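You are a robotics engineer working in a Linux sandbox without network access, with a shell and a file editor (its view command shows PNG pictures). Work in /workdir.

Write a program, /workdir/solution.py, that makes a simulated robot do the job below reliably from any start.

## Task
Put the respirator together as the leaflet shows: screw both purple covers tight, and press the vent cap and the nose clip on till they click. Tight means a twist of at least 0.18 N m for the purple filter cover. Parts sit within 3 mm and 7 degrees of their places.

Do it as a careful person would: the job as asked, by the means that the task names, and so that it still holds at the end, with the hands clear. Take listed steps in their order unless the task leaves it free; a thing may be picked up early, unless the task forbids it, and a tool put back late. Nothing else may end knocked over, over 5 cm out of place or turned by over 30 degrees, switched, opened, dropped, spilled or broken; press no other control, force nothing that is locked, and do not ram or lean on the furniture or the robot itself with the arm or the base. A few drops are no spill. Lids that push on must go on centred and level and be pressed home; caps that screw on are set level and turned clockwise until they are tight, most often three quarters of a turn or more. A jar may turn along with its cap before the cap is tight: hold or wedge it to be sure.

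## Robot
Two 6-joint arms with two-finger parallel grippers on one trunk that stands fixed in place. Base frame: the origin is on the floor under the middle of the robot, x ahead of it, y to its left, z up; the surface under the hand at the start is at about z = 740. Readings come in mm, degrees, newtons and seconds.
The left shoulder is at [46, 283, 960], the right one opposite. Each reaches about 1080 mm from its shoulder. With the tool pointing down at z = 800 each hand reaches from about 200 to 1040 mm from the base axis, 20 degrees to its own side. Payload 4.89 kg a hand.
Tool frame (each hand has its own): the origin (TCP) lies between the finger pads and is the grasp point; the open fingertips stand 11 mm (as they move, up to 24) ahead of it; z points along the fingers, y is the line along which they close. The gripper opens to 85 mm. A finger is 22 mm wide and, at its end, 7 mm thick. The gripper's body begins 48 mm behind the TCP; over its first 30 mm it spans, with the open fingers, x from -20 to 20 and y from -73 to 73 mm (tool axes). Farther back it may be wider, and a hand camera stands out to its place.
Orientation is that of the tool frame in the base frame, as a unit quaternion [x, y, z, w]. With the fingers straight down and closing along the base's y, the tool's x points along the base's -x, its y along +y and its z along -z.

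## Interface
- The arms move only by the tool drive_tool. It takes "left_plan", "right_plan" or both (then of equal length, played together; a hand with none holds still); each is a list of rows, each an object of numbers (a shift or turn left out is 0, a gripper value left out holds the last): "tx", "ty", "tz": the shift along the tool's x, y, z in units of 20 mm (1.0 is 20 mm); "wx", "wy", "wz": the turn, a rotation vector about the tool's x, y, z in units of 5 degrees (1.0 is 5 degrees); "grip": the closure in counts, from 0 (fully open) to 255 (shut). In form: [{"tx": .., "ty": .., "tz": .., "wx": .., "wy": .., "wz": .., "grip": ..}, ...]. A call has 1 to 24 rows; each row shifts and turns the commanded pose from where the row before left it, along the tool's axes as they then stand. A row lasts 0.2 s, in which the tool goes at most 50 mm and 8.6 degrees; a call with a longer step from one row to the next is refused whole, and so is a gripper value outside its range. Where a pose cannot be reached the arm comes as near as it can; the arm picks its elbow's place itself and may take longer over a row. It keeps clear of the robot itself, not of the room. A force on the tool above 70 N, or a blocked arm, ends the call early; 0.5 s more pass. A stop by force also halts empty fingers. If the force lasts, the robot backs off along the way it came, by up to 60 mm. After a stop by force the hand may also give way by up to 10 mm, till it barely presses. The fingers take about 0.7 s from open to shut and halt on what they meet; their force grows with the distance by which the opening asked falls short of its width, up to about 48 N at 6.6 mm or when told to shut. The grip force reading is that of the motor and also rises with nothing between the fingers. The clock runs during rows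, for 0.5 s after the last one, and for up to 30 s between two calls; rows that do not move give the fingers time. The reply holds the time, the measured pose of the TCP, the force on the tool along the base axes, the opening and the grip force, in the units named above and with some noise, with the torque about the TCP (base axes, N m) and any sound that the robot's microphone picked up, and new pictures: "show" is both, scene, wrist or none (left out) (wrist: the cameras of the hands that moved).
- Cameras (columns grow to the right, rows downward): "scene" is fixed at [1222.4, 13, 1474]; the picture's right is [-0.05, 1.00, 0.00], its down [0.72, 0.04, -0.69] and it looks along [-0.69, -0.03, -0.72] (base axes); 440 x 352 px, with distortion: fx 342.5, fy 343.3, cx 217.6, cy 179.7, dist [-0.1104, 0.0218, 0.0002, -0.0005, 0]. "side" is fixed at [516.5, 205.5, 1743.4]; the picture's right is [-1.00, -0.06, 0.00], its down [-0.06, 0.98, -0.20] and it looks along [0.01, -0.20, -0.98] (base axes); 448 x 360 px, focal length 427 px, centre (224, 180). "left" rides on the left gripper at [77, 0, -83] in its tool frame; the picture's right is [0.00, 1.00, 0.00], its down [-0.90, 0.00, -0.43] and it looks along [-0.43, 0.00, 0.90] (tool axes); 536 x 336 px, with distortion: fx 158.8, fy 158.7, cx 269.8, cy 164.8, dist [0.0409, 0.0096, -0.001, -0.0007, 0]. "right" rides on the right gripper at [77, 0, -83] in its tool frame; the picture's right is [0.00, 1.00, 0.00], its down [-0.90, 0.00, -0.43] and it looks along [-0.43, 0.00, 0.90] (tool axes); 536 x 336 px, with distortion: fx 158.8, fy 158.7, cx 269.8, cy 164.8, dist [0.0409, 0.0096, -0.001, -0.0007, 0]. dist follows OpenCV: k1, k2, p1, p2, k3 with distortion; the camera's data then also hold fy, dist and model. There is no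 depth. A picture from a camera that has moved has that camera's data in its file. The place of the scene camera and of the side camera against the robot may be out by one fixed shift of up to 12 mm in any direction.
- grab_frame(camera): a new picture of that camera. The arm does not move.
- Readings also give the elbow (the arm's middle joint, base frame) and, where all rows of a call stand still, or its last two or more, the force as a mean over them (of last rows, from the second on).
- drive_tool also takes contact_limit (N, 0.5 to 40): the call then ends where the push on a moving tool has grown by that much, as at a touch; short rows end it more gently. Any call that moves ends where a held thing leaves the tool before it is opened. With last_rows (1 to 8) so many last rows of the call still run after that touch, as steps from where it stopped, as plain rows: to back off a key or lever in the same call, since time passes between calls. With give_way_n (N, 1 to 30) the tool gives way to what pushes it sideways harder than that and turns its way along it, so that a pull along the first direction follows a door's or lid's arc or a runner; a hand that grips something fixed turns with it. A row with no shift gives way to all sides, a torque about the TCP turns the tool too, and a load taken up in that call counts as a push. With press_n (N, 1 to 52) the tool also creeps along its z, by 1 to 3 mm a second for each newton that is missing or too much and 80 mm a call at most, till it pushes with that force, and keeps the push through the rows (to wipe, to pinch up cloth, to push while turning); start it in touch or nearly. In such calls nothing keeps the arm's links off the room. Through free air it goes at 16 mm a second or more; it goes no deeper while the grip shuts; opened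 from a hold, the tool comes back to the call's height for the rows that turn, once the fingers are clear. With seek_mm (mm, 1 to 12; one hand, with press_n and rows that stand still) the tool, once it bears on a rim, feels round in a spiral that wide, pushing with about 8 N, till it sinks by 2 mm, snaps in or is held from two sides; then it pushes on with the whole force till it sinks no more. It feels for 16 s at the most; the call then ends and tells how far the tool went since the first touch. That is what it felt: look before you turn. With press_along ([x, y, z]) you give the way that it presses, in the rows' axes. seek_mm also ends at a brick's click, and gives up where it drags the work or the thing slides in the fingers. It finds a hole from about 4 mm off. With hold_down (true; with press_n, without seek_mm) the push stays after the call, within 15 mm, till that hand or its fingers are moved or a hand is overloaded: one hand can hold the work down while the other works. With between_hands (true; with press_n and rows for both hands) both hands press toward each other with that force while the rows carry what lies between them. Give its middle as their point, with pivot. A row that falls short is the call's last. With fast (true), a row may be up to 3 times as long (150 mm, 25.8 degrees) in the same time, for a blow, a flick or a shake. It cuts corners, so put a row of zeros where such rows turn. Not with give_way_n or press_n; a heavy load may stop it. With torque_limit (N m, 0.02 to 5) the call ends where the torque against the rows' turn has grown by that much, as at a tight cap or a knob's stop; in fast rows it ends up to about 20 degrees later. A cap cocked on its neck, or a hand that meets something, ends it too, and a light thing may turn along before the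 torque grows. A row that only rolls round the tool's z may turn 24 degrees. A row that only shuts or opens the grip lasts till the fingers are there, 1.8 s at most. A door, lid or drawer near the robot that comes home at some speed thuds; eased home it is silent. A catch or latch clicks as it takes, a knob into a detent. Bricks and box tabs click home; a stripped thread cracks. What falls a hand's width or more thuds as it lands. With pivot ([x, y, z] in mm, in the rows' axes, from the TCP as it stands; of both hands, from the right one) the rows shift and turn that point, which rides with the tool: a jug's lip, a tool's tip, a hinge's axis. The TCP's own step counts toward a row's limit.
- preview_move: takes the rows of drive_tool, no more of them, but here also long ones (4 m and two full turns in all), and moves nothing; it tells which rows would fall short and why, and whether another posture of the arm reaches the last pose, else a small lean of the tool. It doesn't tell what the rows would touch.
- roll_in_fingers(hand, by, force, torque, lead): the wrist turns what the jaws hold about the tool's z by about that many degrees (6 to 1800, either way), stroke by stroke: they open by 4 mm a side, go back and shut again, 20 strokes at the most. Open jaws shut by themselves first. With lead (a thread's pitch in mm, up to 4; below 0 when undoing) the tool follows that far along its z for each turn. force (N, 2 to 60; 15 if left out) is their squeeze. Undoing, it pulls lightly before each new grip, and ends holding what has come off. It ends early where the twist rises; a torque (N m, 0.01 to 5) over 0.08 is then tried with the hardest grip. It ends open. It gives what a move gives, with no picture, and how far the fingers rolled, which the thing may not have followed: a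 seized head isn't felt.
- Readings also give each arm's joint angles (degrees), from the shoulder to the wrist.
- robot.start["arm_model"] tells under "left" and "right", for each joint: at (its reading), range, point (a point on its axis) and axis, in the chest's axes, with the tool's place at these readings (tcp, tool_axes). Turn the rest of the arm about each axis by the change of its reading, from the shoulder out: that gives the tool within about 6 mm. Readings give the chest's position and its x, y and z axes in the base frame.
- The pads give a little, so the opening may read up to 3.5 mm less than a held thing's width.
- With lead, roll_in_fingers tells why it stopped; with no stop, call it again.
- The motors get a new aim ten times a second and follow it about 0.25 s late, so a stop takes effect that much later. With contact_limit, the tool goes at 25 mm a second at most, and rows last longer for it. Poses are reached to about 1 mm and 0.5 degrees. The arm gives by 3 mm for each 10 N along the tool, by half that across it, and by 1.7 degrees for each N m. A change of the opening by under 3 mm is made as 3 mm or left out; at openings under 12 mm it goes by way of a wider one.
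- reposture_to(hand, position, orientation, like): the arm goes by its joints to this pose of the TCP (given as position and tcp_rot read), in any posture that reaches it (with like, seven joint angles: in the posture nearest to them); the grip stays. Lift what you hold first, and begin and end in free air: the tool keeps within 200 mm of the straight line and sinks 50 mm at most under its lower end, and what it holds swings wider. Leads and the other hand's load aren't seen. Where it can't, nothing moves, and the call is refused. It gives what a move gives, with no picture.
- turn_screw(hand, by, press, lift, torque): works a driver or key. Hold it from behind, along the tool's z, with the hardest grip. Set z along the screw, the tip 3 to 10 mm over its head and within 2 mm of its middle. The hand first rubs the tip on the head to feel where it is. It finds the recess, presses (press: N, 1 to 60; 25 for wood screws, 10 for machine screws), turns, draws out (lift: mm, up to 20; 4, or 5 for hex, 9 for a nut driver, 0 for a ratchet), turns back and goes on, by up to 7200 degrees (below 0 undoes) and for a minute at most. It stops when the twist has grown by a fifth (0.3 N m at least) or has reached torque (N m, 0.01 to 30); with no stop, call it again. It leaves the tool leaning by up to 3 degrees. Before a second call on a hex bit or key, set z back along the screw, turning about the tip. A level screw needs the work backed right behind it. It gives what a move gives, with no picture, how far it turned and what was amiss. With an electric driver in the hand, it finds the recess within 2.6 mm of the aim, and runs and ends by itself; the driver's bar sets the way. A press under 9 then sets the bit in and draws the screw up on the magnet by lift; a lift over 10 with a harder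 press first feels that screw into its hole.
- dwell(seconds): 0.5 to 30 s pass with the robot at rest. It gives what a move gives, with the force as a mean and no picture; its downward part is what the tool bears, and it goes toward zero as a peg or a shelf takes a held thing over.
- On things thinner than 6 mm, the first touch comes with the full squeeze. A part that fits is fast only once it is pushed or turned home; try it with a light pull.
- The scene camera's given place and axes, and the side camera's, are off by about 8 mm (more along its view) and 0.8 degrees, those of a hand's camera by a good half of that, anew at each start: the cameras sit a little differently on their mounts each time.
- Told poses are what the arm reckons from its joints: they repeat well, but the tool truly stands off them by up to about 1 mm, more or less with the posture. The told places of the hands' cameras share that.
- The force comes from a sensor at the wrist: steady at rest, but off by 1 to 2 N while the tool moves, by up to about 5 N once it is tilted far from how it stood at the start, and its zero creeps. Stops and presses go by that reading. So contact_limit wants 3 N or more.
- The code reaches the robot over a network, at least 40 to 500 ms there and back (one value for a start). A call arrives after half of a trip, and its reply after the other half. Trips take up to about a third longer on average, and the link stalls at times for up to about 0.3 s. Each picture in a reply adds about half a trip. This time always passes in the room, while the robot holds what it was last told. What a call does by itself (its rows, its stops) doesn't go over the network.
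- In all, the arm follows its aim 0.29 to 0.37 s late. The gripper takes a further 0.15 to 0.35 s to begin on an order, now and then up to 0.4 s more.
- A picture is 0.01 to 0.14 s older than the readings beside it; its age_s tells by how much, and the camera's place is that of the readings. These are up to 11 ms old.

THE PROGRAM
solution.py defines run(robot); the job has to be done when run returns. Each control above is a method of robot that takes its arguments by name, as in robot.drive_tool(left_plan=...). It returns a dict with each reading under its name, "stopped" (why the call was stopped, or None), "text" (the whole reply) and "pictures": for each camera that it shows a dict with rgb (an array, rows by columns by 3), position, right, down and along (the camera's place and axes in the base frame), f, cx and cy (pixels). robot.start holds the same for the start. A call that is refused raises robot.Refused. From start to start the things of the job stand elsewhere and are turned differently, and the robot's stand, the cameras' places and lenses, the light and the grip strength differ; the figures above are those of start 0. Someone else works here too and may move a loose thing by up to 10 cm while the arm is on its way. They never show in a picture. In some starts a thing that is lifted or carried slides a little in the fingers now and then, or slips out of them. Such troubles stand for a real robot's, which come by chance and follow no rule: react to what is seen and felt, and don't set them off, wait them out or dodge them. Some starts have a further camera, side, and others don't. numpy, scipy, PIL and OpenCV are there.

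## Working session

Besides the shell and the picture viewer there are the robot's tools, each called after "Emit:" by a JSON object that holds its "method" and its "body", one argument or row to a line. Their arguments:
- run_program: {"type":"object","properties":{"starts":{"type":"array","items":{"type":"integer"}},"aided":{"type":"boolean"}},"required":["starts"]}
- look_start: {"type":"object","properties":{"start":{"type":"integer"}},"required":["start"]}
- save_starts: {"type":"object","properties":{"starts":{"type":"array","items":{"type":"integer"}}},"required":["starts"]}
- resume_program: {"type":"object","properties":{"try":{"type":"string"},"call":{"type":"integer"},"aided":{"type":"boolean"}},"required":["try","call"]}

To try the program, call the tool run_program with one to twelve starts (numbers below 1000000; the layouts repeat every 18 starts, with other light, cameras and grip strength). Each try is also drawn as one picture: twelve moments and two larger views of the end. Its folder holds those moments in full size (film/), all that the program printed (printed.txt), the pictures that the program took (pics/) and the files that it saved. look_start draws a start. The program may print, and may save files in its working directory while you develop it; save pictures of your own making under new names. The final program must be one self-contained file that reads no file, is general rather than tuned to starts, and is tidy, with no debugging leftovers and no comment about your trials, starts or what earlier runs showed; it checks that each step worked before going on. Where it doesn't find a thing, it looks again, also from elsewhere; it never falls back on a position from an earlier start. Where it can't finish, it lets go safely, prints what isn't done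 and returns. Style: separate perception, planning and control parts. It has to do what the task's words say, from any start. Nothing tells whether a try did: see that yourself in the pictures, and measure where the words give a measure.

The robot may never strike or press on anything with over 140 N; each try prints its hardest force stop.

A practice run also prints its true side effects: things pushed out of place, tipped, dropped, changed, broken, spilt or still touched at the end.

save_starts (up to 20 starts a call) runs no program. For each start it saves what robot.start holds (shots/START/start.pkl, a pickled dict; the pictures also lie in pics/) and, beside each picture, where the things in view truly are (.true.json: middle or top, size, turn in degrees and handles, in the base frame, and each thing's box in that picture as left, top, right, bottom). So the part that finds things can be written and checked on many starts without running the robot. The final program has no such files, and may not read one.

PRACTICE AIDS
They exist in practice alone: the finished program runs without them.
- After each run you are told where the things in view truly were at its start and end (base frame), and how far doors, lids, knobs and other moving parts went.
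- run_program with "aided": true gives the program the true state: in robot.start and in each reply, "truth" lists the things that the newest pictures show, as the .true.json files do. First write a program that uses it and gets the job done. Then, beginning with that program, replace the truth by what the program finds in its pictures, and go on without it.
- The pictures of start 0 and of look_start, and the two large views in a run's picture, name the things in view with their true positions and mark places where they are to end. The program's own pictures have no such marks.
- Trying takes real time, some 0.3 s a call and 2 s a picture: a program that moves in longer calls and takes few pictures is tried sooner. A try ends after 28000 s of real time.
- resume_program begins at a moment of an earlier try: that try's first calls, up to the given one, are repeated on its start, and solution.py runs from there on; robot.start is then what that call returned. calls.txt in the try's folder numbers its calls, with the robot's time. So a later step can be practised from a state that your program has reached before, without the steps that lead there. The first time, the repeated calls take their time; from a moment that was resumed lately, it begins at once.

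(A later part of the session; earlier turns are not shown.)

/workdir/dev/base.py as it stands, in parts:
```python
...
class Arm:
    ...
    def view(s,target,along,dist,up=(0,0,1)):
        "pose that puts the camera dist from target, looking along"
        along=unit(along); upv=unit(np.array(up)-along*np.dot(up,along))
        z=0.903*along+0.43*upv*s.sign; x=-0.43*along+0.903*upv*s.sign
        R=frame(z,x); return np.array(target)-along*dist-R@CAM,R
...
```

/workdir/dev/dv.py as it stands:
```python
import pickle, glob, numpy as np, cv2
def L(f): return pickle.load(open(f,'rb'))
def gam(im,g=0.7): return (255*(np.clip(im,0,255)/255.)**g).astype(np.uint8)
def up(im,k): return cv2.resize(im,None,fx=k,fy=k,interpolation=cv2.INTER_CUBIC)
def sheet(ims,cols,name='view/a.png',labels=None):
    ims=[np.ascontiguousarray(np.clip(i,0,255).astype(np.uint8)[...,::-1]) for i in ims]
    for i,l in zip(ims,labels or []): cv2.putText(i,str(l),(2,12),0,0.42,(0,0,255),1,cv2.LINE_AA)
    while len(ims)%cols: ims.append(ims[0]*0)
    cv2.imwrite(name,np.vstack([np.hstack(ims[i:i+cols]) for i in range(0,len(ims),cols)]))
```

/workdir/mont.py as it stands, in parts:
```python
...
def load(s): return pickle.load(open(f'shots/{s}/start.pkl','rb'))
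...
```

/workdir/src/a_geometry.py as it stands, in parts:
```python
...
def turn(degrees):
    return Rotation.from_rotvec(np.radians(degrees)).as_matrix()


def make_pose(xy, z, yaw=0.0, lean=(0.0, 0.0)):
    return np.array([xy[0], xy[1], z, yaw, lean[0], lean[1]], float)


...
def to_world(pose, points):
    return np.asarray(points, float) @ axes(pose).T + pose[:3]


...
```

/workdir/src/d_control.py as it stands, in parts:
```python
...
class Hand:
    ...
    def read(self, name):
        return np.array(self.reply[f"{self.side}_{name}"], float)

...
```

View /workdir/view/a.png

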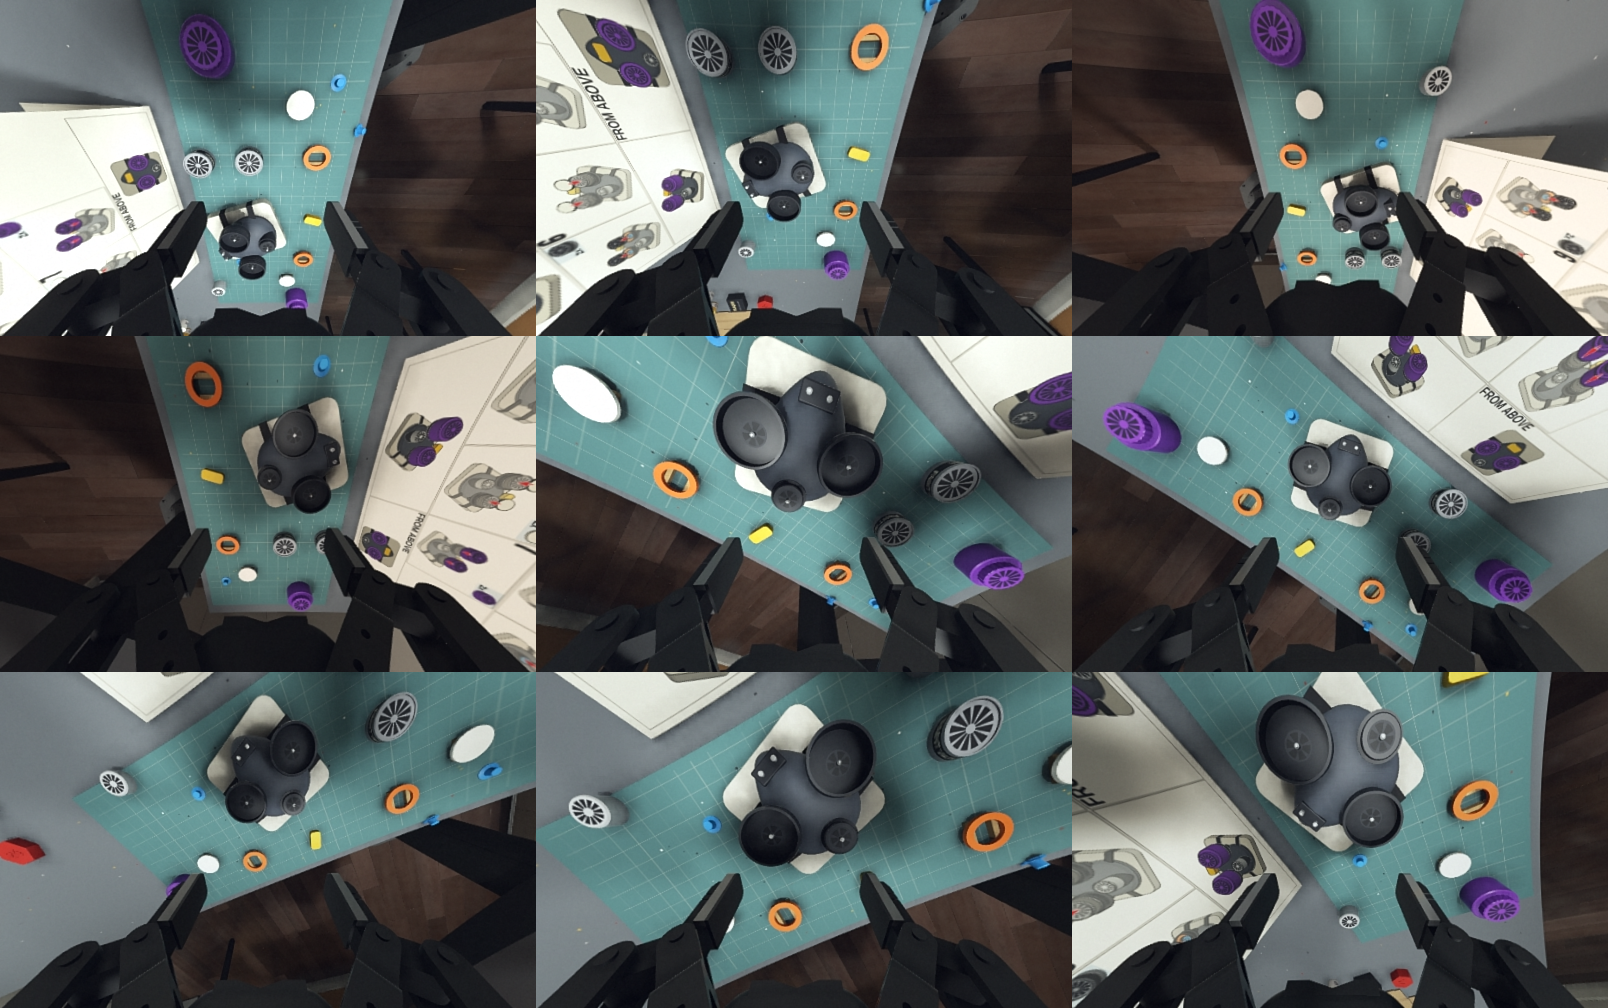

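Emit:
{"method": "run_program", "body": {
  "starts": [28,32,21,24,27,31,35,38,41,47],
  "aided": true
}}

```text
start 28: the program ran to its end; ended at 207 s after 130 calls; force stops 0; side effects: none; picture: runs/015_start28/film.png
truly, at the start (base frame, mm): respirator mask middle [716.0, -37.0, 789.0], turned -135.0 degrees; blue valve disc middle [433.0, -63.0, 754.0], turned 96.0 degrees; blue valve disc middle [635.0, -256.0, 754.0], turned 48.0 degrees; blue valve disc middle [565.0, 125.0, 751.0], turned 63.0 degrees; orange sealing ring middle [720.0, 171.0, 759.0], turned -135.0 degrees; grey filter cartridge middle [660.0, 110.0, 762.0], turned -175.0 degrees; white filter disc middle [815.0, 210.0, 759.0], turned -135.0 degrees; orange sealing ring middle [508.0, -41.0, 759.0], turned -135.0 degrees; grey filter cartridge middle [658.0, -170.0, 762.0], turned 33.0 degrees; white filter disc middle [469.0, -136.0, 759.0], turned -135.0 degrees; purple filter cover middle [983.0, 170.0, 769.0], turned -108.0 degrees; purple filter cover middle [477.0, -237.0, 769.0], turned -53.0 degrees; silver vent cap middle [769.0, 99.0, 759.0], turned 94.0 degrees; yellow nose clip middle [538.0, -156.0, 755.0], turned -13.0 degrees; leaflet middle [857.0, -256.0, 873.0], turned -137.0 degrees; teal project board middle [681.0, -2.0, 748.0], turned -135.0 degrees
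truly, at the end (base frame, mm): respirator mask middle [716.0, -37.0, 789.0], turned -135.0 degrees; blue valve disc middle [433.0, -63.0, 754.0], turned 96.0 degrees; blue valve disc middle [635.0, -256.0, 754.0], turned 48.0 degrees; blue valve disc middle [565.0, 125.0, 751.0], turned 63.0 degrees; orange sealing ring middle [720.0, 171.0, 759.0], turned -135.0 degrees; grey filter cartridge middle [660.0, 110.0, 762.0], turned -175.0 degrees; white filter disc middle [815.0, 210.0, 759.0], turned -135.0 degrees; orange sealing ring middle [508.0, -41.0, 759.0], turned -135.0 degrees; grey filter cartridge middle [658.0, -170.0, 762.0], turned 33.0 degrees; white filter disc middle [469.0, -136.0, 759.0], turned -135.0 degrees; purple filter cover middle [983.0, 170.0, 769.0], turned -108.0 degrees; purple filter cover middle [477.0, -237.0, 769.0], turned -53.0 degrees; silver vent cap middle [769.0, 99.0, 759.0], turned 94.0 degrees; yellow nose clip middle [538.0, -156.0, 755.0], turned -13.0 degrees
miss [-1.4 -0.7  0.1  0.1 -0.1  0.2] 383.08255925449015
miss [-1.2 -0.2 -1.7  0.   0.2 -0.1] 382.92543288735845

start 32: the program ran to its end; ended at 231 s after 129 calls; force stops 0; side effects: none; picture: runs/015_start32/film.png
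truly, at the start (base frame, mm): respirator mask middle [716.0, -108.0, 789.0], turned -135.0 degrees; blue valve disc middle [614.0, -156.0, 754.0], turned -4.0 degrees; blue valve disc middle [468.0, -40.0, 750.0], turned 130.0 degrees; blue valve disc middle [540.0, -54.0, 754.0], turned -60.0 degrees; orange sealing ring middle [720.0, 100.0, 759.0], turned -135.0 degrees; grey filter cartridge middle [637.0, 21.0, 762.0], turned 116.0 degrees; white filter disc middle [815.0, 139.0, 759.0], turned -135.0 degrees; orange sealing ring middle [508.0, -112.0, 759.0], turned -135.0 degrees; grey filter cartridge middle [421.0, -260.0, 762.0], turned 66.0 degrees; white filter disc middle [469.0, -207.0, 759.0], turned -135.0 degrees; purple filter cover middle [955.0, 133.0, 769.0], turned -75.0 degrees; purple filter cover middle [381.0, -172.0, 769.0], turned -28.0 degrees; silver vent cap middle [862.0, -8.0, 759.0], turned 28.0 degrees; yellow nose clip middle [588.0, -367.0, 755.0], turned 166.0 degrees; leaflet middle [932.0, -268.0, 873.0], turned -124.0 degrees; teal project board middle [681.0, -73.0, 748.0], turned -135.0 degrees
truly, at the end (base frame, mm): respirator mask middle [716.0, -108.0, 789.0], turned -135.0 degrees; blue valve disc middle [614.0, -156.0, 754.0], turned -4.0 degrees; blue valve disc middle [468.0, -40.0, 750.0], turned 130.0 degrees; blue valve disc middle [540.0, -54.0, 754.0], turned -60.0 degrees; orange sealing ring middle [720.0, 100.0, 759.0], turned -135.0 degrees; grey filter cartridge middle [637.0, 21.0, 762.0], turned 116.0 degrees; white filter disc middle [815.0, 139.0, 759.0], turned -135.0 degrees; orange sealing ring middle [508.0, -112.0, 759.0], turned -135.0 degrees; grey filter cartridge middle [421.0,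 -260.0, 762.0], turned 66.0 degrees; white filter disc middle [469.0, -207.0, 759.0], turned -135.0 degrees; purple filter cover middle [955.0, 133.0, 769.0], turned -75.0 degrees; purple filter cover middle [381.0, -172.0, 769.0], turned -28.0 degrees; silver vent cap middle [862.0, -8.0, 759.0], turned 28.0 degrees; yellow nose clip middle [588.0, -367.0, 755.0], turned 166.0 degrees
miss [-1.1 -1.  -0.6 -0.1  0.1  0. ] 49.24988333039437
no view left 0 300
no view left 0 230
miss [-1.4 -0.9 -0.2  0.   0.2 -0.2] 382.7894893225126

start 21: the program ran to its end; ended at 189 s after 119 calls; force stops 0; side effects: none; picture: runs/015_start21/film.png
truly, at the start (base frame, mm): respirator mask middle [681.0, -2.0, 789.0], turned -135.0 degrees; blue valve disc middle [602.0, 202.0, 754.0], turned 89.0 degrees; blue valve disc middle [709.0, 303.0, 754.0], turned -68.0 degrees; blue valve disc middle [774.0, 153.0, 754.0], turned -158.0 degrees; orange sealing ring middle [684.0, 206.0, 759.0], turned -135.0 degrees; grey filter cartridge middle [905.0, 102.0, 762.0], turned 41.0 degrees; white filter disc middle [780.0, 245.0, 759.0], turned -135.0 degrees; orange sealing ring middle [472.0, -6.0, 759.0], turned -135.0 degrees; grey filter cartridge middle [616.0, -156.0, 762.0], turned 8.0 degrees; white filter disc middle [433.0, -101.0, 759.0], turned -135.0 degrees; purple filter cover middle [886.0, 237.0, 769.0], turned 104.0 degrees; purple filter cover middle [469.0, -219.0, 769.0], turned -54.0 degrees; silver vent cap middle [790.0, 336.0, 759.0], turned -93.0 degrees; yellow nose clip middle [378.0, -121.0, 755.0], turned -23.0 degrees; teal project board middle [646.0, 33.0, 748.0], turned -135.0 degrees
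truly, at the end (base frame, mm): respirator mask middle [681.0, -2.0, 789.0], turned -135.0 degrees; blue valve disc middle [602.0, 202.0, 754.0], turned 89.0 degrees; blue valve disc middle [709.0, 303.0, 754.0], turned -68.0 degrees; blue valve disc middle [774.0, 153.0, 754.0], turned -158.0 degrees; orange sealing ring middle [684.0, 206.0, 759.0], turned -135.0 degrees; grey filter cartridge middle [905.0, 102.0, 762.0], turned 41.0 degrees; white filter disc middle [780.0, 245.0, 759.0], turned -135.0 degrees; orange sealing ring middle [472.0, -6.0, 759.0], turned -135.0 degrees; grey filter cartridge middle [616.0, -156.0, 762.0], turned 8.0 degrees; white filter disc middle [433.0, -101.0, 759.0], turned -135.0 degrees; purple filter cover middle [886.0, 237.0, 769.0], turned 104.0 degrees; purple filter cover middle [469.0, -219.0, 769.0], turned -54.0 degrees; silver vent cap middle [790.0, 336.0, 759.0], turned -93.0 degrees; yellow nose clip middle [378.0, -121.0, 755.0], turned -23.0 degrees
miss [-1.4 -0.1 -0.7  0.   0.1  0.3] 383.08203448485216
miss [-1.4 -1.1 -0.1 -0.2  0.  -0.1] 118.87725526888346

start 24: the program ran to its end; ended at 196 s after 118 calls; force stops 0; side effects: none; picture: runs/015_start24/film.png
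truly, at the start (base frame, mm): respirator mask middle [725.0, -64.0, 789.0], turned 50.0 degrees; blue valve disc middle [831.0, 306.0, 754.0], turned -111.0 degrees; blue valve disc middle [542.0, 16.0, 754.0], turned 120.0 degrees; blue valve disc middle [651.0, 109.0, 754.0], turned 66.0 degrees; orange sealing ring middle [720.0, 171.0, 759.0], turned -135.0 degrees; grey filter cartridge middle [901.0, 221.0, 762.0], turned 39.0 degrees; white filter disc middle [815.0, 210.0, 759.0], turned -135.0 degrees; orange sealing ring middle [508.0, -41.0, 759.0], turned -135.0 degrees; grey filter cartridge middle [832.0, 72.0, 762.0], turned 172.0 degrees; white filter disc middle [469.0, -136.0, 759.0], turned -135.0 degrees; purple filter cover middle [972.0, 90.0, 769.0], turned 164.0 degrees; purple filter cover middle [507.0, -264.0, 769.0], turned -153.0 degrees; silver vent cap middle [766.0, 255.0, 759.0], turned 26.0 degrees; yellow nose clip middle [404.0, -184.0, 755.0], turned 130.0 degrees; teal project board middle [681.0, -2.0, 748.0], turned -135.0 degrees; leaflet middle [894.0, -234.0, 873.0], turned -132.0 degrees
truly, at the end (base frame, mm): respirator mask middle [725.0, -64.0, 789.0], turned 50.0 degrees; blue valve disc middle [831.0, 306.0, 754.0], turned -111.0 degrees; blue valve disc middle [542.0, 16.0, 754.0], turned 120.0 degrees; blue valve disc middle [651.0, 109.0, 754.0], turned 66.0 degrees; orange sealing ring middle [720.0, 171.0, 759.0], turned -135.0 degrees; grey filter cartridge middle [901.0, 221.0, 762.0], turned 39.0 degrees; white filter disc middle [815.0, 210.0, 759.0], turned -135.0 degrees; orange sealing ring middle [508.0, -41.0, 759.0], turned -135.0 degrees; grey filter cartridge middle [832.0, 72.0, 762.0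], turned 172.0 degrees; white filter disc middle [469.0, -136.0, 759.0], turned -135.0 degrees; purple filter cover middle [972.0, 90.0, 769.0], turned 164.0 degrees; purple filter cover middle [507.0, -264.0, 769.0], turned -153.0 degrees; silver vent cap middle [766.0, 255.0, 759.0], turned 26.0 degrees; yellow nose clip middle [404.0, -184.0, 755.0], turned 130.0 degrees
no view left 0 300

start 27: the program ran to its end; ended at 207 s after 114 calls; force stops 0; side effects: none; picture: runs/015_start27/film.png
truly, at the start (base frame, mm): respirator mask middle [752.0, -144.0, 789.0], turned -135.0 degrees; blue valve disc middle [890.0, 165.0, 754.0], turned -112.0 degrees; blue valve disc middle [827.0, 163.0, 754.0], turned 148.0 degrees; blue valve disc middle [723.0, 12.0, 754.0], turned -150.0 degrees; orange sealing ring middle [755.0, 65.0, 759.0], turned -135.0 degrees; grey filter cartridge middle [826.0, -6.0, 762.0], turned -135.0 degrees; white filter disc middle [851.0, 104.0, 759.0], turned -135.0 degrees; orange sealing ring middle [543.0, -147.0, 759.0], turned -135.0 degrees; grey filter cartridge middle [595.0, -213.0, 762.0], turned -92.0 degrees; white filter disc middle [504.0, -243.0, 759.0], turned -135.0 degrees; purple filter cover middle [977.0, 10.0, 769.0], turned -59.0 degrees; purple filter cover middle [438.0, -301.0, 769.0], turned 12.0 degrees; silver vent cap middle [658.0, 59.0, 759.0], turned -71.0 degrees; yellow nose clip middle [532.0, -394.0, 755.0], turned 97.0 degrees; teal project board middle [716.0, -108.0, 748.0], turned -135.0 degrees
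truly, at the end (base frame, mm): respirator mask middle [752.0, -144.0, 789.0], turned -135.0 degrees; blue valve disc middle [890.0, 165.0, 754.0], turned -112.0 degrees; blue valve disc middle [827.0, 163.0, 754.0], turned 148.0 degrees; blue valve disc middle [723.0, 12.0, 754.0], turned -150.0 degrees; orange sealing ring middle [755.0, 65.0, 759.0], turned -135.0 degrees; grey filter cartridge middle [826.0, -6.0, 762.0], turned -135.0 degrees; white filter disc middle [851.0, 104.0, 759.0], turned -135.0 degrees; orange sealing ring middle [543.0, -147.0, 759.0], turned -135.0 degrees; grey filter cartridge middle [595.0, -213.0, 762.0], turned -92.0 degrees; white filter disc middle [504.0, -243.0, 759.0], turned -135.0 degrees; purple filter cover middle [977.0, 10.0, 769.0], turned -59.0 degrees; purple filter cover middle [438.0, -301.0, 769.0], turned 12.0 degrees; silver vent cap middle [658.0, 59.0, 759.0], turned -71.0 degrees; yellow nose clip middle [532.0, -394.0, 755.0], turned 97.0 degrees
no view left 0 300
no view left 0 230

start 31: the program ran to its end; ended at 155 s after 113 calls; force stops 0; side effects: none; picture: runs/015_start31/film.png
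truly, at the start (base frame, mm): respirator mask middle [678.0, 103.0, 789.0], turned 135.0 degrees; blue valve disc middle [836.0, 255.0, 754.0], turned 73.0 degrees; blue valve disc middle [648.0, -44.0, 754.0], turned 96.0 degrees; blue valve disc middle [360.0, -8.0, 754.0], turned -164.0 degrees; orange sealing ring middle [684.0, 277.0, 759.0], turned -135.0 degrees; grey filter cartridge middle [504.0, 163.0, 762.0], turned -92.0 degrees; white filter disc middle [780.0, 316.0, 759.0], turned -135.0 degrees; orange sealing ring middle [472.0, 65.0, 759.0], turned -135.0 degrees; grey filter cartridge middle [445.0, -165.0, 762.0], turned -114.0 degrees; white filter disc middle [433.0, -30.0, 759.0], turned -135.0 degrees; purple filter cover middle [945.0, 197.0, 769.0], turned 100.0 degrees; purple filter cover middle [517.0, -73.0, 769.0], turned 52.0 degrees; silver vent cap middle [644.0, 230.0, 759.0], turned -123.0 degrees; yellow nose clip middle [600.0, -6.0, 755.0], turned -168.0 degrees; leaflet middle [837.0, -117.0, 873.0], turned -141.0 degrees; teal project board middle [646.0, 104.0, 748.0], turned -135.0 degrees
truly, at the end (base frame, mm): respirator mask middle [678.0, 103.0, 789.0], turned 135.0 degrees; blue valve disc middle [836.0, 255.0, 754.0], turned 73.0 degrees; blue valve disc middle [648.0, -44.0, 754.0], turned 96.0 degrees; blue valve disc middle [360.0, -8.0, 754.0], turned -164.0 degrees; orange sealing ring middle [684.0, 277.0, 759.0], turned -135.0 degrees; grey filter cartridge middle [504.0, 163.0, 762.0], turned -92.0 degrees; white filter disc middle [780.0, 316.0, 759.0], turned -135.0 degrees; orange sealing ring middle [472.0, 65.0, 759.0], turned -135.0 degrees; grey filter cartridge middle [445.0, -165.0, 762.0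], turned -114.0 degrees; white filter disc middle [433.0, -30.0, 759.0], turned -135.0 degrees; purple filter cover middle [945.0, 197.0, 769.0], turned 100.0 degrees; purple filter cover middle [517.0, -73.0, 769.0], turned 52.0 degrees; silver vent cap middle [644.0, 230.0, 759.0], turned -123.0 degrees; yellow nose clip middle [600.0, -6.0, 755.0], turned -168.0 degrees
no view right 0 300

start 35: the program ran to its end; ended at 175 s after 113 calls; force stops 0; side effects: none; picture: runs/015_start35/film.png
truly, at the start (base frame, mm): respirator mask middle [752.0, -2.0, 789.0], turned -135.0 degrees; blue valve disc middle [649.0, 127.0, 754.0], turned 143.0 degrees; blue valve disc middle [576.0, -168.0, 754.0], turned -60.0 degrees; blue valve disc middle [502.0, -184.0, 754.0], turned 103.0 degrees; orange sealing ring middle [755.0, 206.0, 759.0], turned -135.0 degrees; grey filter cartridge middle [875.0, 342.0, 762.0], turned -163.0 degrees; white filter disc middle [851.0, 245.0, 759.0], turned -135.0 degrees; orange sealing ring middle [543.0, -6.0, 759.0], turned -135.0 degrees; grey filter cartridge middle [629.0, -120.0, 762.0], turned -158.0 degrees; white filter disc middle [504.0, -101.0, 759.0], turned -135.0 degrees; purple filter cover middle [945.0, 112.0, 769.0], turned -158.0 degrees; purple filter cover middle [548.0, -252.0, 769.0], turned -46.0 degrees; silver vent cap middle [840.0, 123.0, 759.0], turned -68.0 degrees; yellow nose clip middle [436.0, -127.0, 755.0], turned -90.0 degrees; leaflet middle [880.0, -240.0, 873.0], turned -139.0 degrees; teal project board middle [716.0, 33.0, 748.0], turned -135.0 degrees
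truly, at the end (base frame, mm): respirator mask middle [752.0, -2.0, 789.0], turned -135.0 degrees; blue valve disc middle [649.0, 127.0, 754.0], turned 143.0 degrees; blue valve disc middle [576.0, -168.0, 754.0], turned -60.0 degrees; blue valve disc middle [502.0, -184.0, 754.0], turned 103.0 degrees; orange sealing ring middle [755.0, 206.0, 759.0], turned -135.0 degrees; grey filter cartridge middle [875.0, 342.0, 762.0], turned -163.0 degrees; white filter disc middle [851.0, 245.0, 759.0], turned -135.0 degrees; orange sealing ring middle [543.0, -6.0, 759.0], turned -135.0 degrees; grey filter cartridge middle [629.0, -120.0, 762.0], turned -158.0 degrees; white filter disc middle [504.0, -101.0, 759.0], turned -135.0 degrees; purple filter cover middle [945.0, 112.0, 769.0], turned -158.0 degrees; purple filter cover middle [548.0, -252.0, 769.0], turned -46.0 degrees; silver vent cap middle [840.0, 123.0, 759.0], turned -68.0 degrees; yellow nose clip middle [436.0, -127.0, 755.0], turned -90.0 degrees
no view right 0 300
no view left 0 300
miss [ 0.3  1.8 -0.4 -0.3  0.1 -0.2] 382.9117612128492

start 38: the program ran to its end; ended at 182 s after 119 calls; force stops 0; side effects: none; picture: runs/015_start38/film.png
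truly, at the start (base frame, mm): respirator mask middle [716.0, -37.0, 789.0], turned -135.0 degrees; blue valve disc middle [875.0, 40.0, 754.0], turned -134.0 degrees; blue valve disc middle [824.0, 3.0, 754.0], turned -4.0 degrees; blue valve disc middle [558.0, -271.0, 754.0], turned -50.0 degrees; orange sealing ring middle [720.0, 171.0, 759.0], turned -135.0 degrees; grey filter cartridge middle [614.0, 153.0, 762.0], turned 62.0 degrees; white filter disc middle [815.0, 210.0, 759.0], turned -135.0 degrees; orange sealing ring middle [508.0, -41.0, 759.0], turned -135.0 degrees; grey filter cartridge middle [658.0, -166.0, 762.0], turned 152.0 degrees; white filter disc middle [469.0, -136.0, 759.0], turned -135.0 degrees; purple filter cover middle [784.0, 101.0, 769.0], turned 62.0 degrees; purple filter cover middle [419.0, -209.0, 769.0], turned -119.0 degrees; silver vent cap middle [985.0, 148.0, 759.0], turned 62.0 degrees; yellow nose clip middle [491.0, 37.0, 755.0], turned 59.0 degrees; teal project board middle [681.0, -2.0, 748.0], turned -135.0 degrees; leaflet middle [960.0, -142.0, 873.0], turned -141.0 degrees
truly, at the end (base frame, mm): respirator mask middle [716.0, -37.0, 789.0], turned -135.0 degrees; blue valve disc middle [875.0, 40.0, 754.0], turned -134.0 degrees; blue valve disc middle [824.0, 3.0, 754.0], turned -4.0 degrees; blue valve disc middle [558.0, -271.0, 754.0], turned -50.0 degrees; orange sealing ring middle [720.0, 171.0, 759.0], turned -135.0 degrees; grey filter cartridge middle [614.0, 153.0, 762.0], turned 62.0 degrees; white filter disc middle [815.0, 210.0, 759.0], turned -135.0 degrees; orange sealing ring middle [508.0, -41.0, 759.0], turned -135.0 degrees; grey filter cartridge middle [658.0, -166.0, 762.0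], turned 152.0 degrees; white filter disc middle [469.0, -136.0, 759.0], turned -135.0 degrees; purple filter cover middle [784.0, 101.0, 769.0], turned 62.0 degrees; purple filter cover middle [419.0, -209.0, 769.0], turned -119.0 degrees; silver vent cap middle [985.0, 148.0, 759.0], turned 62.0 degrees; yellow nose clip middle [491.0, 37.0, 755.0], turned 59.0 degrees

start 41: the program ran to its end; ended at 180 s after 114 calls; force stops 0; side effects: none; picture: runs/015_start41/film.png
truly, at the start (base frame, mm): respirator mask middle [746.0, -33.0, 789.0], turned 130.0 degrees; blue valve disc middle [617.0, 88.0, 754.0], turned -154.0 degrees; blue valve disc middle [744.0, 276.0, 754.0], turned -118.0 degrees; blue valve disc middle [559.0, -101.0, 754.0], turned 151.0 degrees; orange sealing ring middle [720.0, 171.0, 759.0], turned -135.0 degrees; grey filter cartridge middle [791.0, 100.0, 762.0], turned -135.0 degrees; white filter disc middle [815.0, 210.0, 759.0], turned -135.0 degrees; orange sealing ring middle [508.0, -41.0, 759.0], turned -135.0 degrees; grey filter cartridge middle [617.0, -156.0, 762.0], turned -172.0 degrees; white filter disc middle [469.0, -136.0, 759.0], turned -135.0 degrees; purple filter cover middle [932.0, 105.0, 769.0], turned -31.0 degrees; purple filter cover middle [531.0, -295.0, 769.0], turned 29.0 degrees; silver vent cap middle [667.0, 213.0, 759.0], turned -176.0 degrees; yellow nose clip middle [592.0, -228.0, 755.0], turned 164.0 degrees; teal project board middle [681.0, -2.0, 748.0], turned -135.0 degrees; leaflet middle [920.0, -173.0, 873.0], turned -132.0 degrees
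truly, at the end (base frame, mm): respirator mask middle [746.0, -33.0, 789.0], turned 130.0 degrees; blue valve disc middle [617.0, 88.0, 754.0], turned -154.0 degrees; blue valve disc middle [744.0, 276.0, 754.0], turned -118.0 degrees; blue valve disc middle [559.0, -101.0, 754.0], turned 151.0 degrees; orange sealing ring middle [720.0, 171.0, 759.0], turned -135.0 degrees; grey filter cartridge middle [791.0, 100.0, 762.0], turned -135.0 degrees; white filter disc middle [815.0, 210.0, 759.0], turned -135.0 degrees; orange sealing ring middle [508.0, -41.0, 759.0], turned -135.0 degrees; grey filter cartridge middle [617.0, -156.0, 762.0], turned -172.0 degrees; white filter disc middle [469.0, -136.0, 759.0], turned -135.0 degrees; purple filter cover middle [932.0, 105.0, 769.0], turned -31.0 degrees; purple filter cover middle [531.0, -295.0, 769.0], turned 29.0 degrees; silver vent cap middle [667.0, 213.0, 759.0], turned -176.0 degrees; yellow nose clip middle [592.0, -228.0, 755.0], turned 164.0 degrees
no view left 0 300
miss [-0.7 -1.1  1.   0.2 -0.1 -0.2] 382.9418135815846

start 47: the program ran to its end; ended at 199 s after 115 calls; force stops 0; side effects: none; picture: runs/015_start47/film.png
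truly, at the start (base frame, mm): respirator mask middle [752.0, -73.0, 789.0], turned -135.0 degrees; blue valve disc middle [653.0, -133.0, 754.0], turned -20.0 degrees; blue valve disc middle [710.0, -250.0, 754.0], turned -180.0 degrees; blue valve disc middle [660.0, 112.0, 754.0], turned -93.0 degrees; orange sealing ring middle [755.0, 136.0, 759.0], turned -135.0 degrees; grey filter cartridge middle [805.0, 255.0, 762.0], turned 12.0 degrees; white filter disc middle [851.0, 175.0, 759.0], turned -135.0 degrees; orange sealing ring middle [543.0, -76.0, 759.0], turned -135.0 degrees; grey filter cartridge middle [626.0, -190.0, 762.0], turned 139.0 degrees; white filter disc middle [504.0, -172.0, 759.0], turned -135.0 degrees; purple filter cover middle [907.0, 60.0, 769.0], turned 72.0 degrees; purple filter cover middle [598.0, -342.0, 769.0], turned -93.0 degrees; silver vent cap middle [847.0, -7.0, 759.0], turned 117.0 degrees; yellow nose clip middle [550.0, 27.0, 755.0], turned -50.0 degrees; teal project board middle [716.0, -37.0, 748.0], turned -135.0 degrees
truly, at the end (base frame, mm): respirator mask middle [752.0, -73.0, 789.0], turned -135.0 degrees; blue valve disc middle [653.0, -133.0, 754.0], turned -20.0 degrees; blue valve disc middle [710.0, -250.0, 754.0], turned -180.0 degrees; blue valve disc middle [660.0, 112.0, 754.0], turned -93.0 degrees; orange sealing ring middle [755.0, 136.0, 759.0], turned -135.0 degrees; grey filter cartridge middle [805.0, 255.0, 762.0], turned 12.0 degrees; white filter disc middle [851.0, 175.0, 759.0], turned -135.0 degrees; orange sealing ring middle [543.0, -76.0, 759.0], turned -135.0 degrees; grey filter cartridge middle [626.0, -190.0, 762.0], turned 139.0 degrees; white filter disc middle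 [504.0, -172.0, 759.0], turned -135.0 degrees; purple filter cover middle [907.0, 60.0, 769.0], turned 72.0 degrees; purple filter cover middle [598.0, -342.0, 769.0], turned -93.0 degrees; silver vent cap middle [847.0, -7.0, 759.0], turned 117.0 degrees; yellow nose clip middle [550.0, 27.0, 755.0], turned -50.0 degrees
no view left 0 300
no view left 0 230
```

```bash
cd /workdir; cat > src/b_view.py <<'E'

# ======================================================================================
# Perception
# ======================================================================================

BOARD_COLOUR = np.array([100.0, 150.0, 150.0])
FINGER_ROW = 182                            # below this row a hand's picture may show its own fingers


class View:
    """A picture with its camera. Its colours are scaled so that the board looks the same in any light."""

    def __init__(self, picture, mount=np.zeros(6), tool=None):
        self.tool = tool
        self.focal = np.array([picture["f"], picture.get("fy", picture["f"])])
        self.centre = np.array([picture["cx"], picture["cy"]])
        self.distortion = np.array(picture.get("dist", np.zeros(5)), float)
        self.told_eye = np.array(picture["position"], float)
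        left, _, right = np.linalg.svd(np.column_stack([picture["right"], picture["down"], picture["along"]]))
        self.told_frame = left @ right
        self.set_mount(mount)
        self.image = cv2.GaussianBlur(picture["rgb"].astype(np.float32), (0, 0), 0.6)

    def set_mount(self, mount):
        self.eye = self.told_eye + self.told_frame @ mount[:3]
        self.frame = self.told_frame @ turn(mount[3:])

    def balance(self, board_points):
        colours = self.colours(board_points[self.sees(board_points)])
        teal = colours[(tealness(colours) > 0.5 * np.percentile(tealness(colours), 80))] if len(colours) else []
        if len(teal) > 20:
            self.image *= (BOARD_COLOUR / np.median(teal, axis=0)).astype(np.float32)
        return self

    def project(self, points):
        local = (np.asarray(points, float) - self.eye) @ self.frame
        depth = np.maximum(local[..., 2], 1e-3)
        x, y = local[..., 0] / depth, local[..., 1] / depth
        k1, k2, p1, p2, k3 = self.distortion
        r2 = np.minimum(x * x + y * y, 5)
        gain = 1 + r2 * (k1 + r2 * (k2 + r2 * k3))
        return np.stack([x * gain + 2 * p1 * x * y + p2 * (r2 + 2 * x * x),
                         y * gain + p1 * (r2 + 2 * y * y) + 2 * p2 * x * y], -1) * self.focal + self.centre

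    def sees(self, points):
        pixels = self.project(points)
        rows = FINGER_ROW if self.tool is not None else self.image.shape[0]
        return np.all((pixels > 1) & (pixels < [self.image.shape[1] - 2, rows - 2]), axis=-1)

    def sample(self, pixels):
        flat = np.clip(pixels, -9, 9999).astype(np.float32).reshape(pixels.shape[0], -1, 2)
        colours = cv2.remap(self.image, flat, None, cv2.INTER_CUBIC, borderMode=cv2.BORDER_REPLICATE)
        return np.maximum(colours, 0).reshape(*pixels.shape[:-1], 3)

    def colours(self, points):
        return self.sample(self.project(points))


def tealness(c):
    return (np.minimum(c[..., 1], c[..., 2]) - c[..., 0] - np.abs(c[..., 1] - c[..., 2])) / (c.mean(-1) + 10)


def grid(pose, width, depth, cell, z=0.0):
    """Points that cover a level rectangle, as rows and columns of a top view."""
    x, y = np.meshgrid(*(np.arange(-(size // (2 * cell)), size // (2 * cell) + 1) * cell for size in (width, depth)))
    return to_world(pose, np.dstack([x, y, np.full(x.shape, z)]))

E
cat > dev/load.py <<'E'
import sys; sys.path.insert(0,'/workdir/dev')
from dv import *
import os
for f in sorted(glob.glob('/workdir/src/[ab]*.py')): exec(compile(open(f).read(),f,'exec'))
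RUNS=sorted(glob.glob('/workdir/runs/01[45]_start*/data.pkl'))
def tb(d):
    b=[t for t in d['truth'] if 'board' in t['name']][0]; return make_pose(b['centre'],749,b['yaw'])
def tm(d):
    b=[t for t in d['truth'] if 'mask' in t['name']][0]; return make_pose(b['centre'],749,b['yaw'])
def mk(d,e,mount=np.zeros(6)): return View(e['pic'],mount,e['pose']).balance(grid(tb(d),740,310,8).reshape(-1,3))
E
python3 - <<'E'
exec(open('dev/load.py').read())
ims=[];labs=[]
H=dict(blue=6,orange=13,grey=26,white=13,purple=35,silver=21,yellow=12)
for f in RUNS:
    d=L(f); es=sorted([e for e in d['log'] if e['tag']=='top'],key=lambda e:e['name']); row=[]
    for e in es[:13]:
        v=mk(d,e); row.append(v.colours(grid(make_pose(e['at'],749),86,86,.72,H[e['name'].split()[0]])))
    while len(row)<13: row.append(row[0]*0)
    ims+=row; labs+=[f.split('start')[1][:2]]+['']*12
sheet(ims,13,labels=labs)
E
```

```text
(no output)
```

View /workdir/view/a.png

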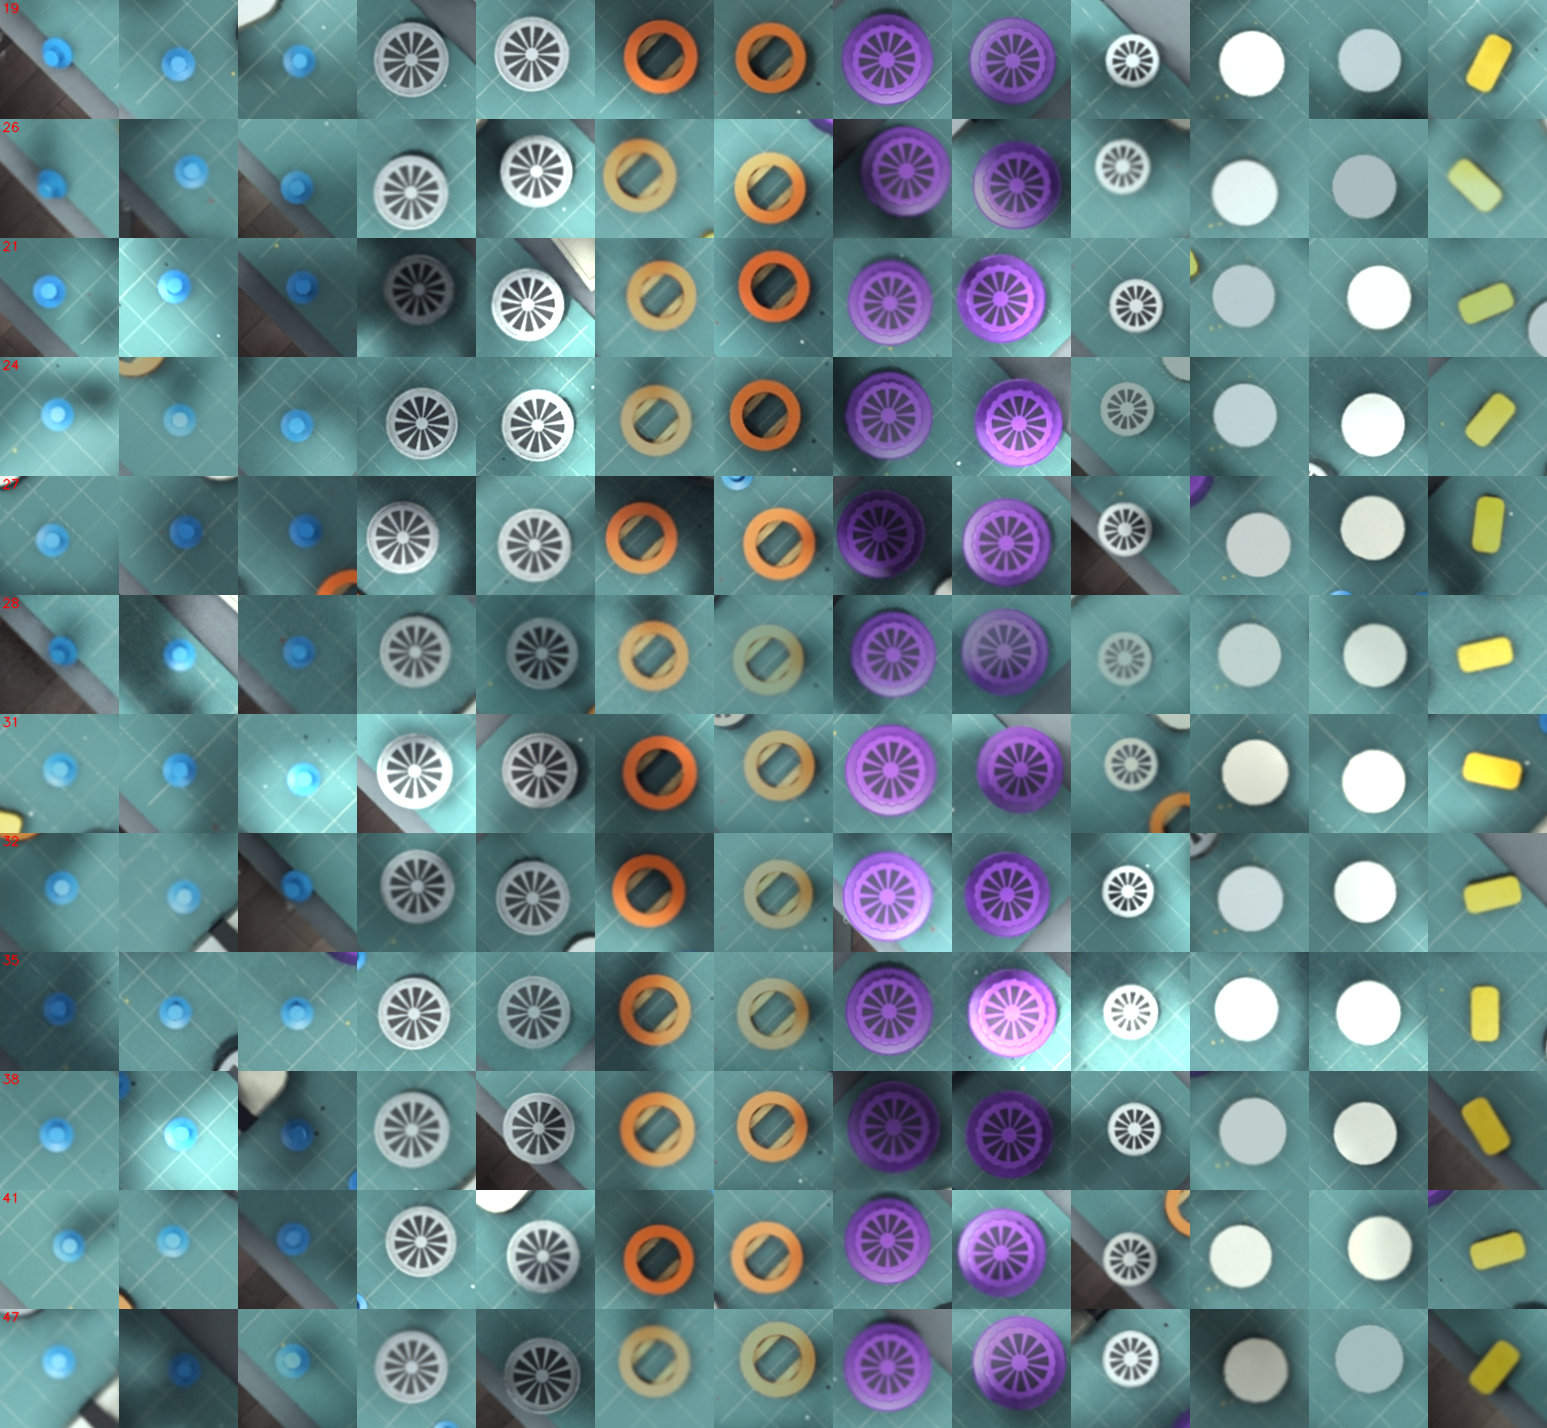

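```bash
cd /workdir; python3 - <<'E'
exec(open('dev/load.py').read())
ims=[];labs=[]
for s in (28,32,47):
    d=L(f'runs/015_start{s}/data.pkl'); es=[e for e in d['log'] if e['tag']=='top' and 'orange' in e['name']]+[e for e in d['log'] if e['tag']=='survey'][:1]
    ims+=[e['pic']['rgb'] for e in es]; labs+=[f"{s} {e['side']} {e['pose'].round()}" for e in es]
sheet(ims,3,labels=labs)
E
```

```text
(no output)
```

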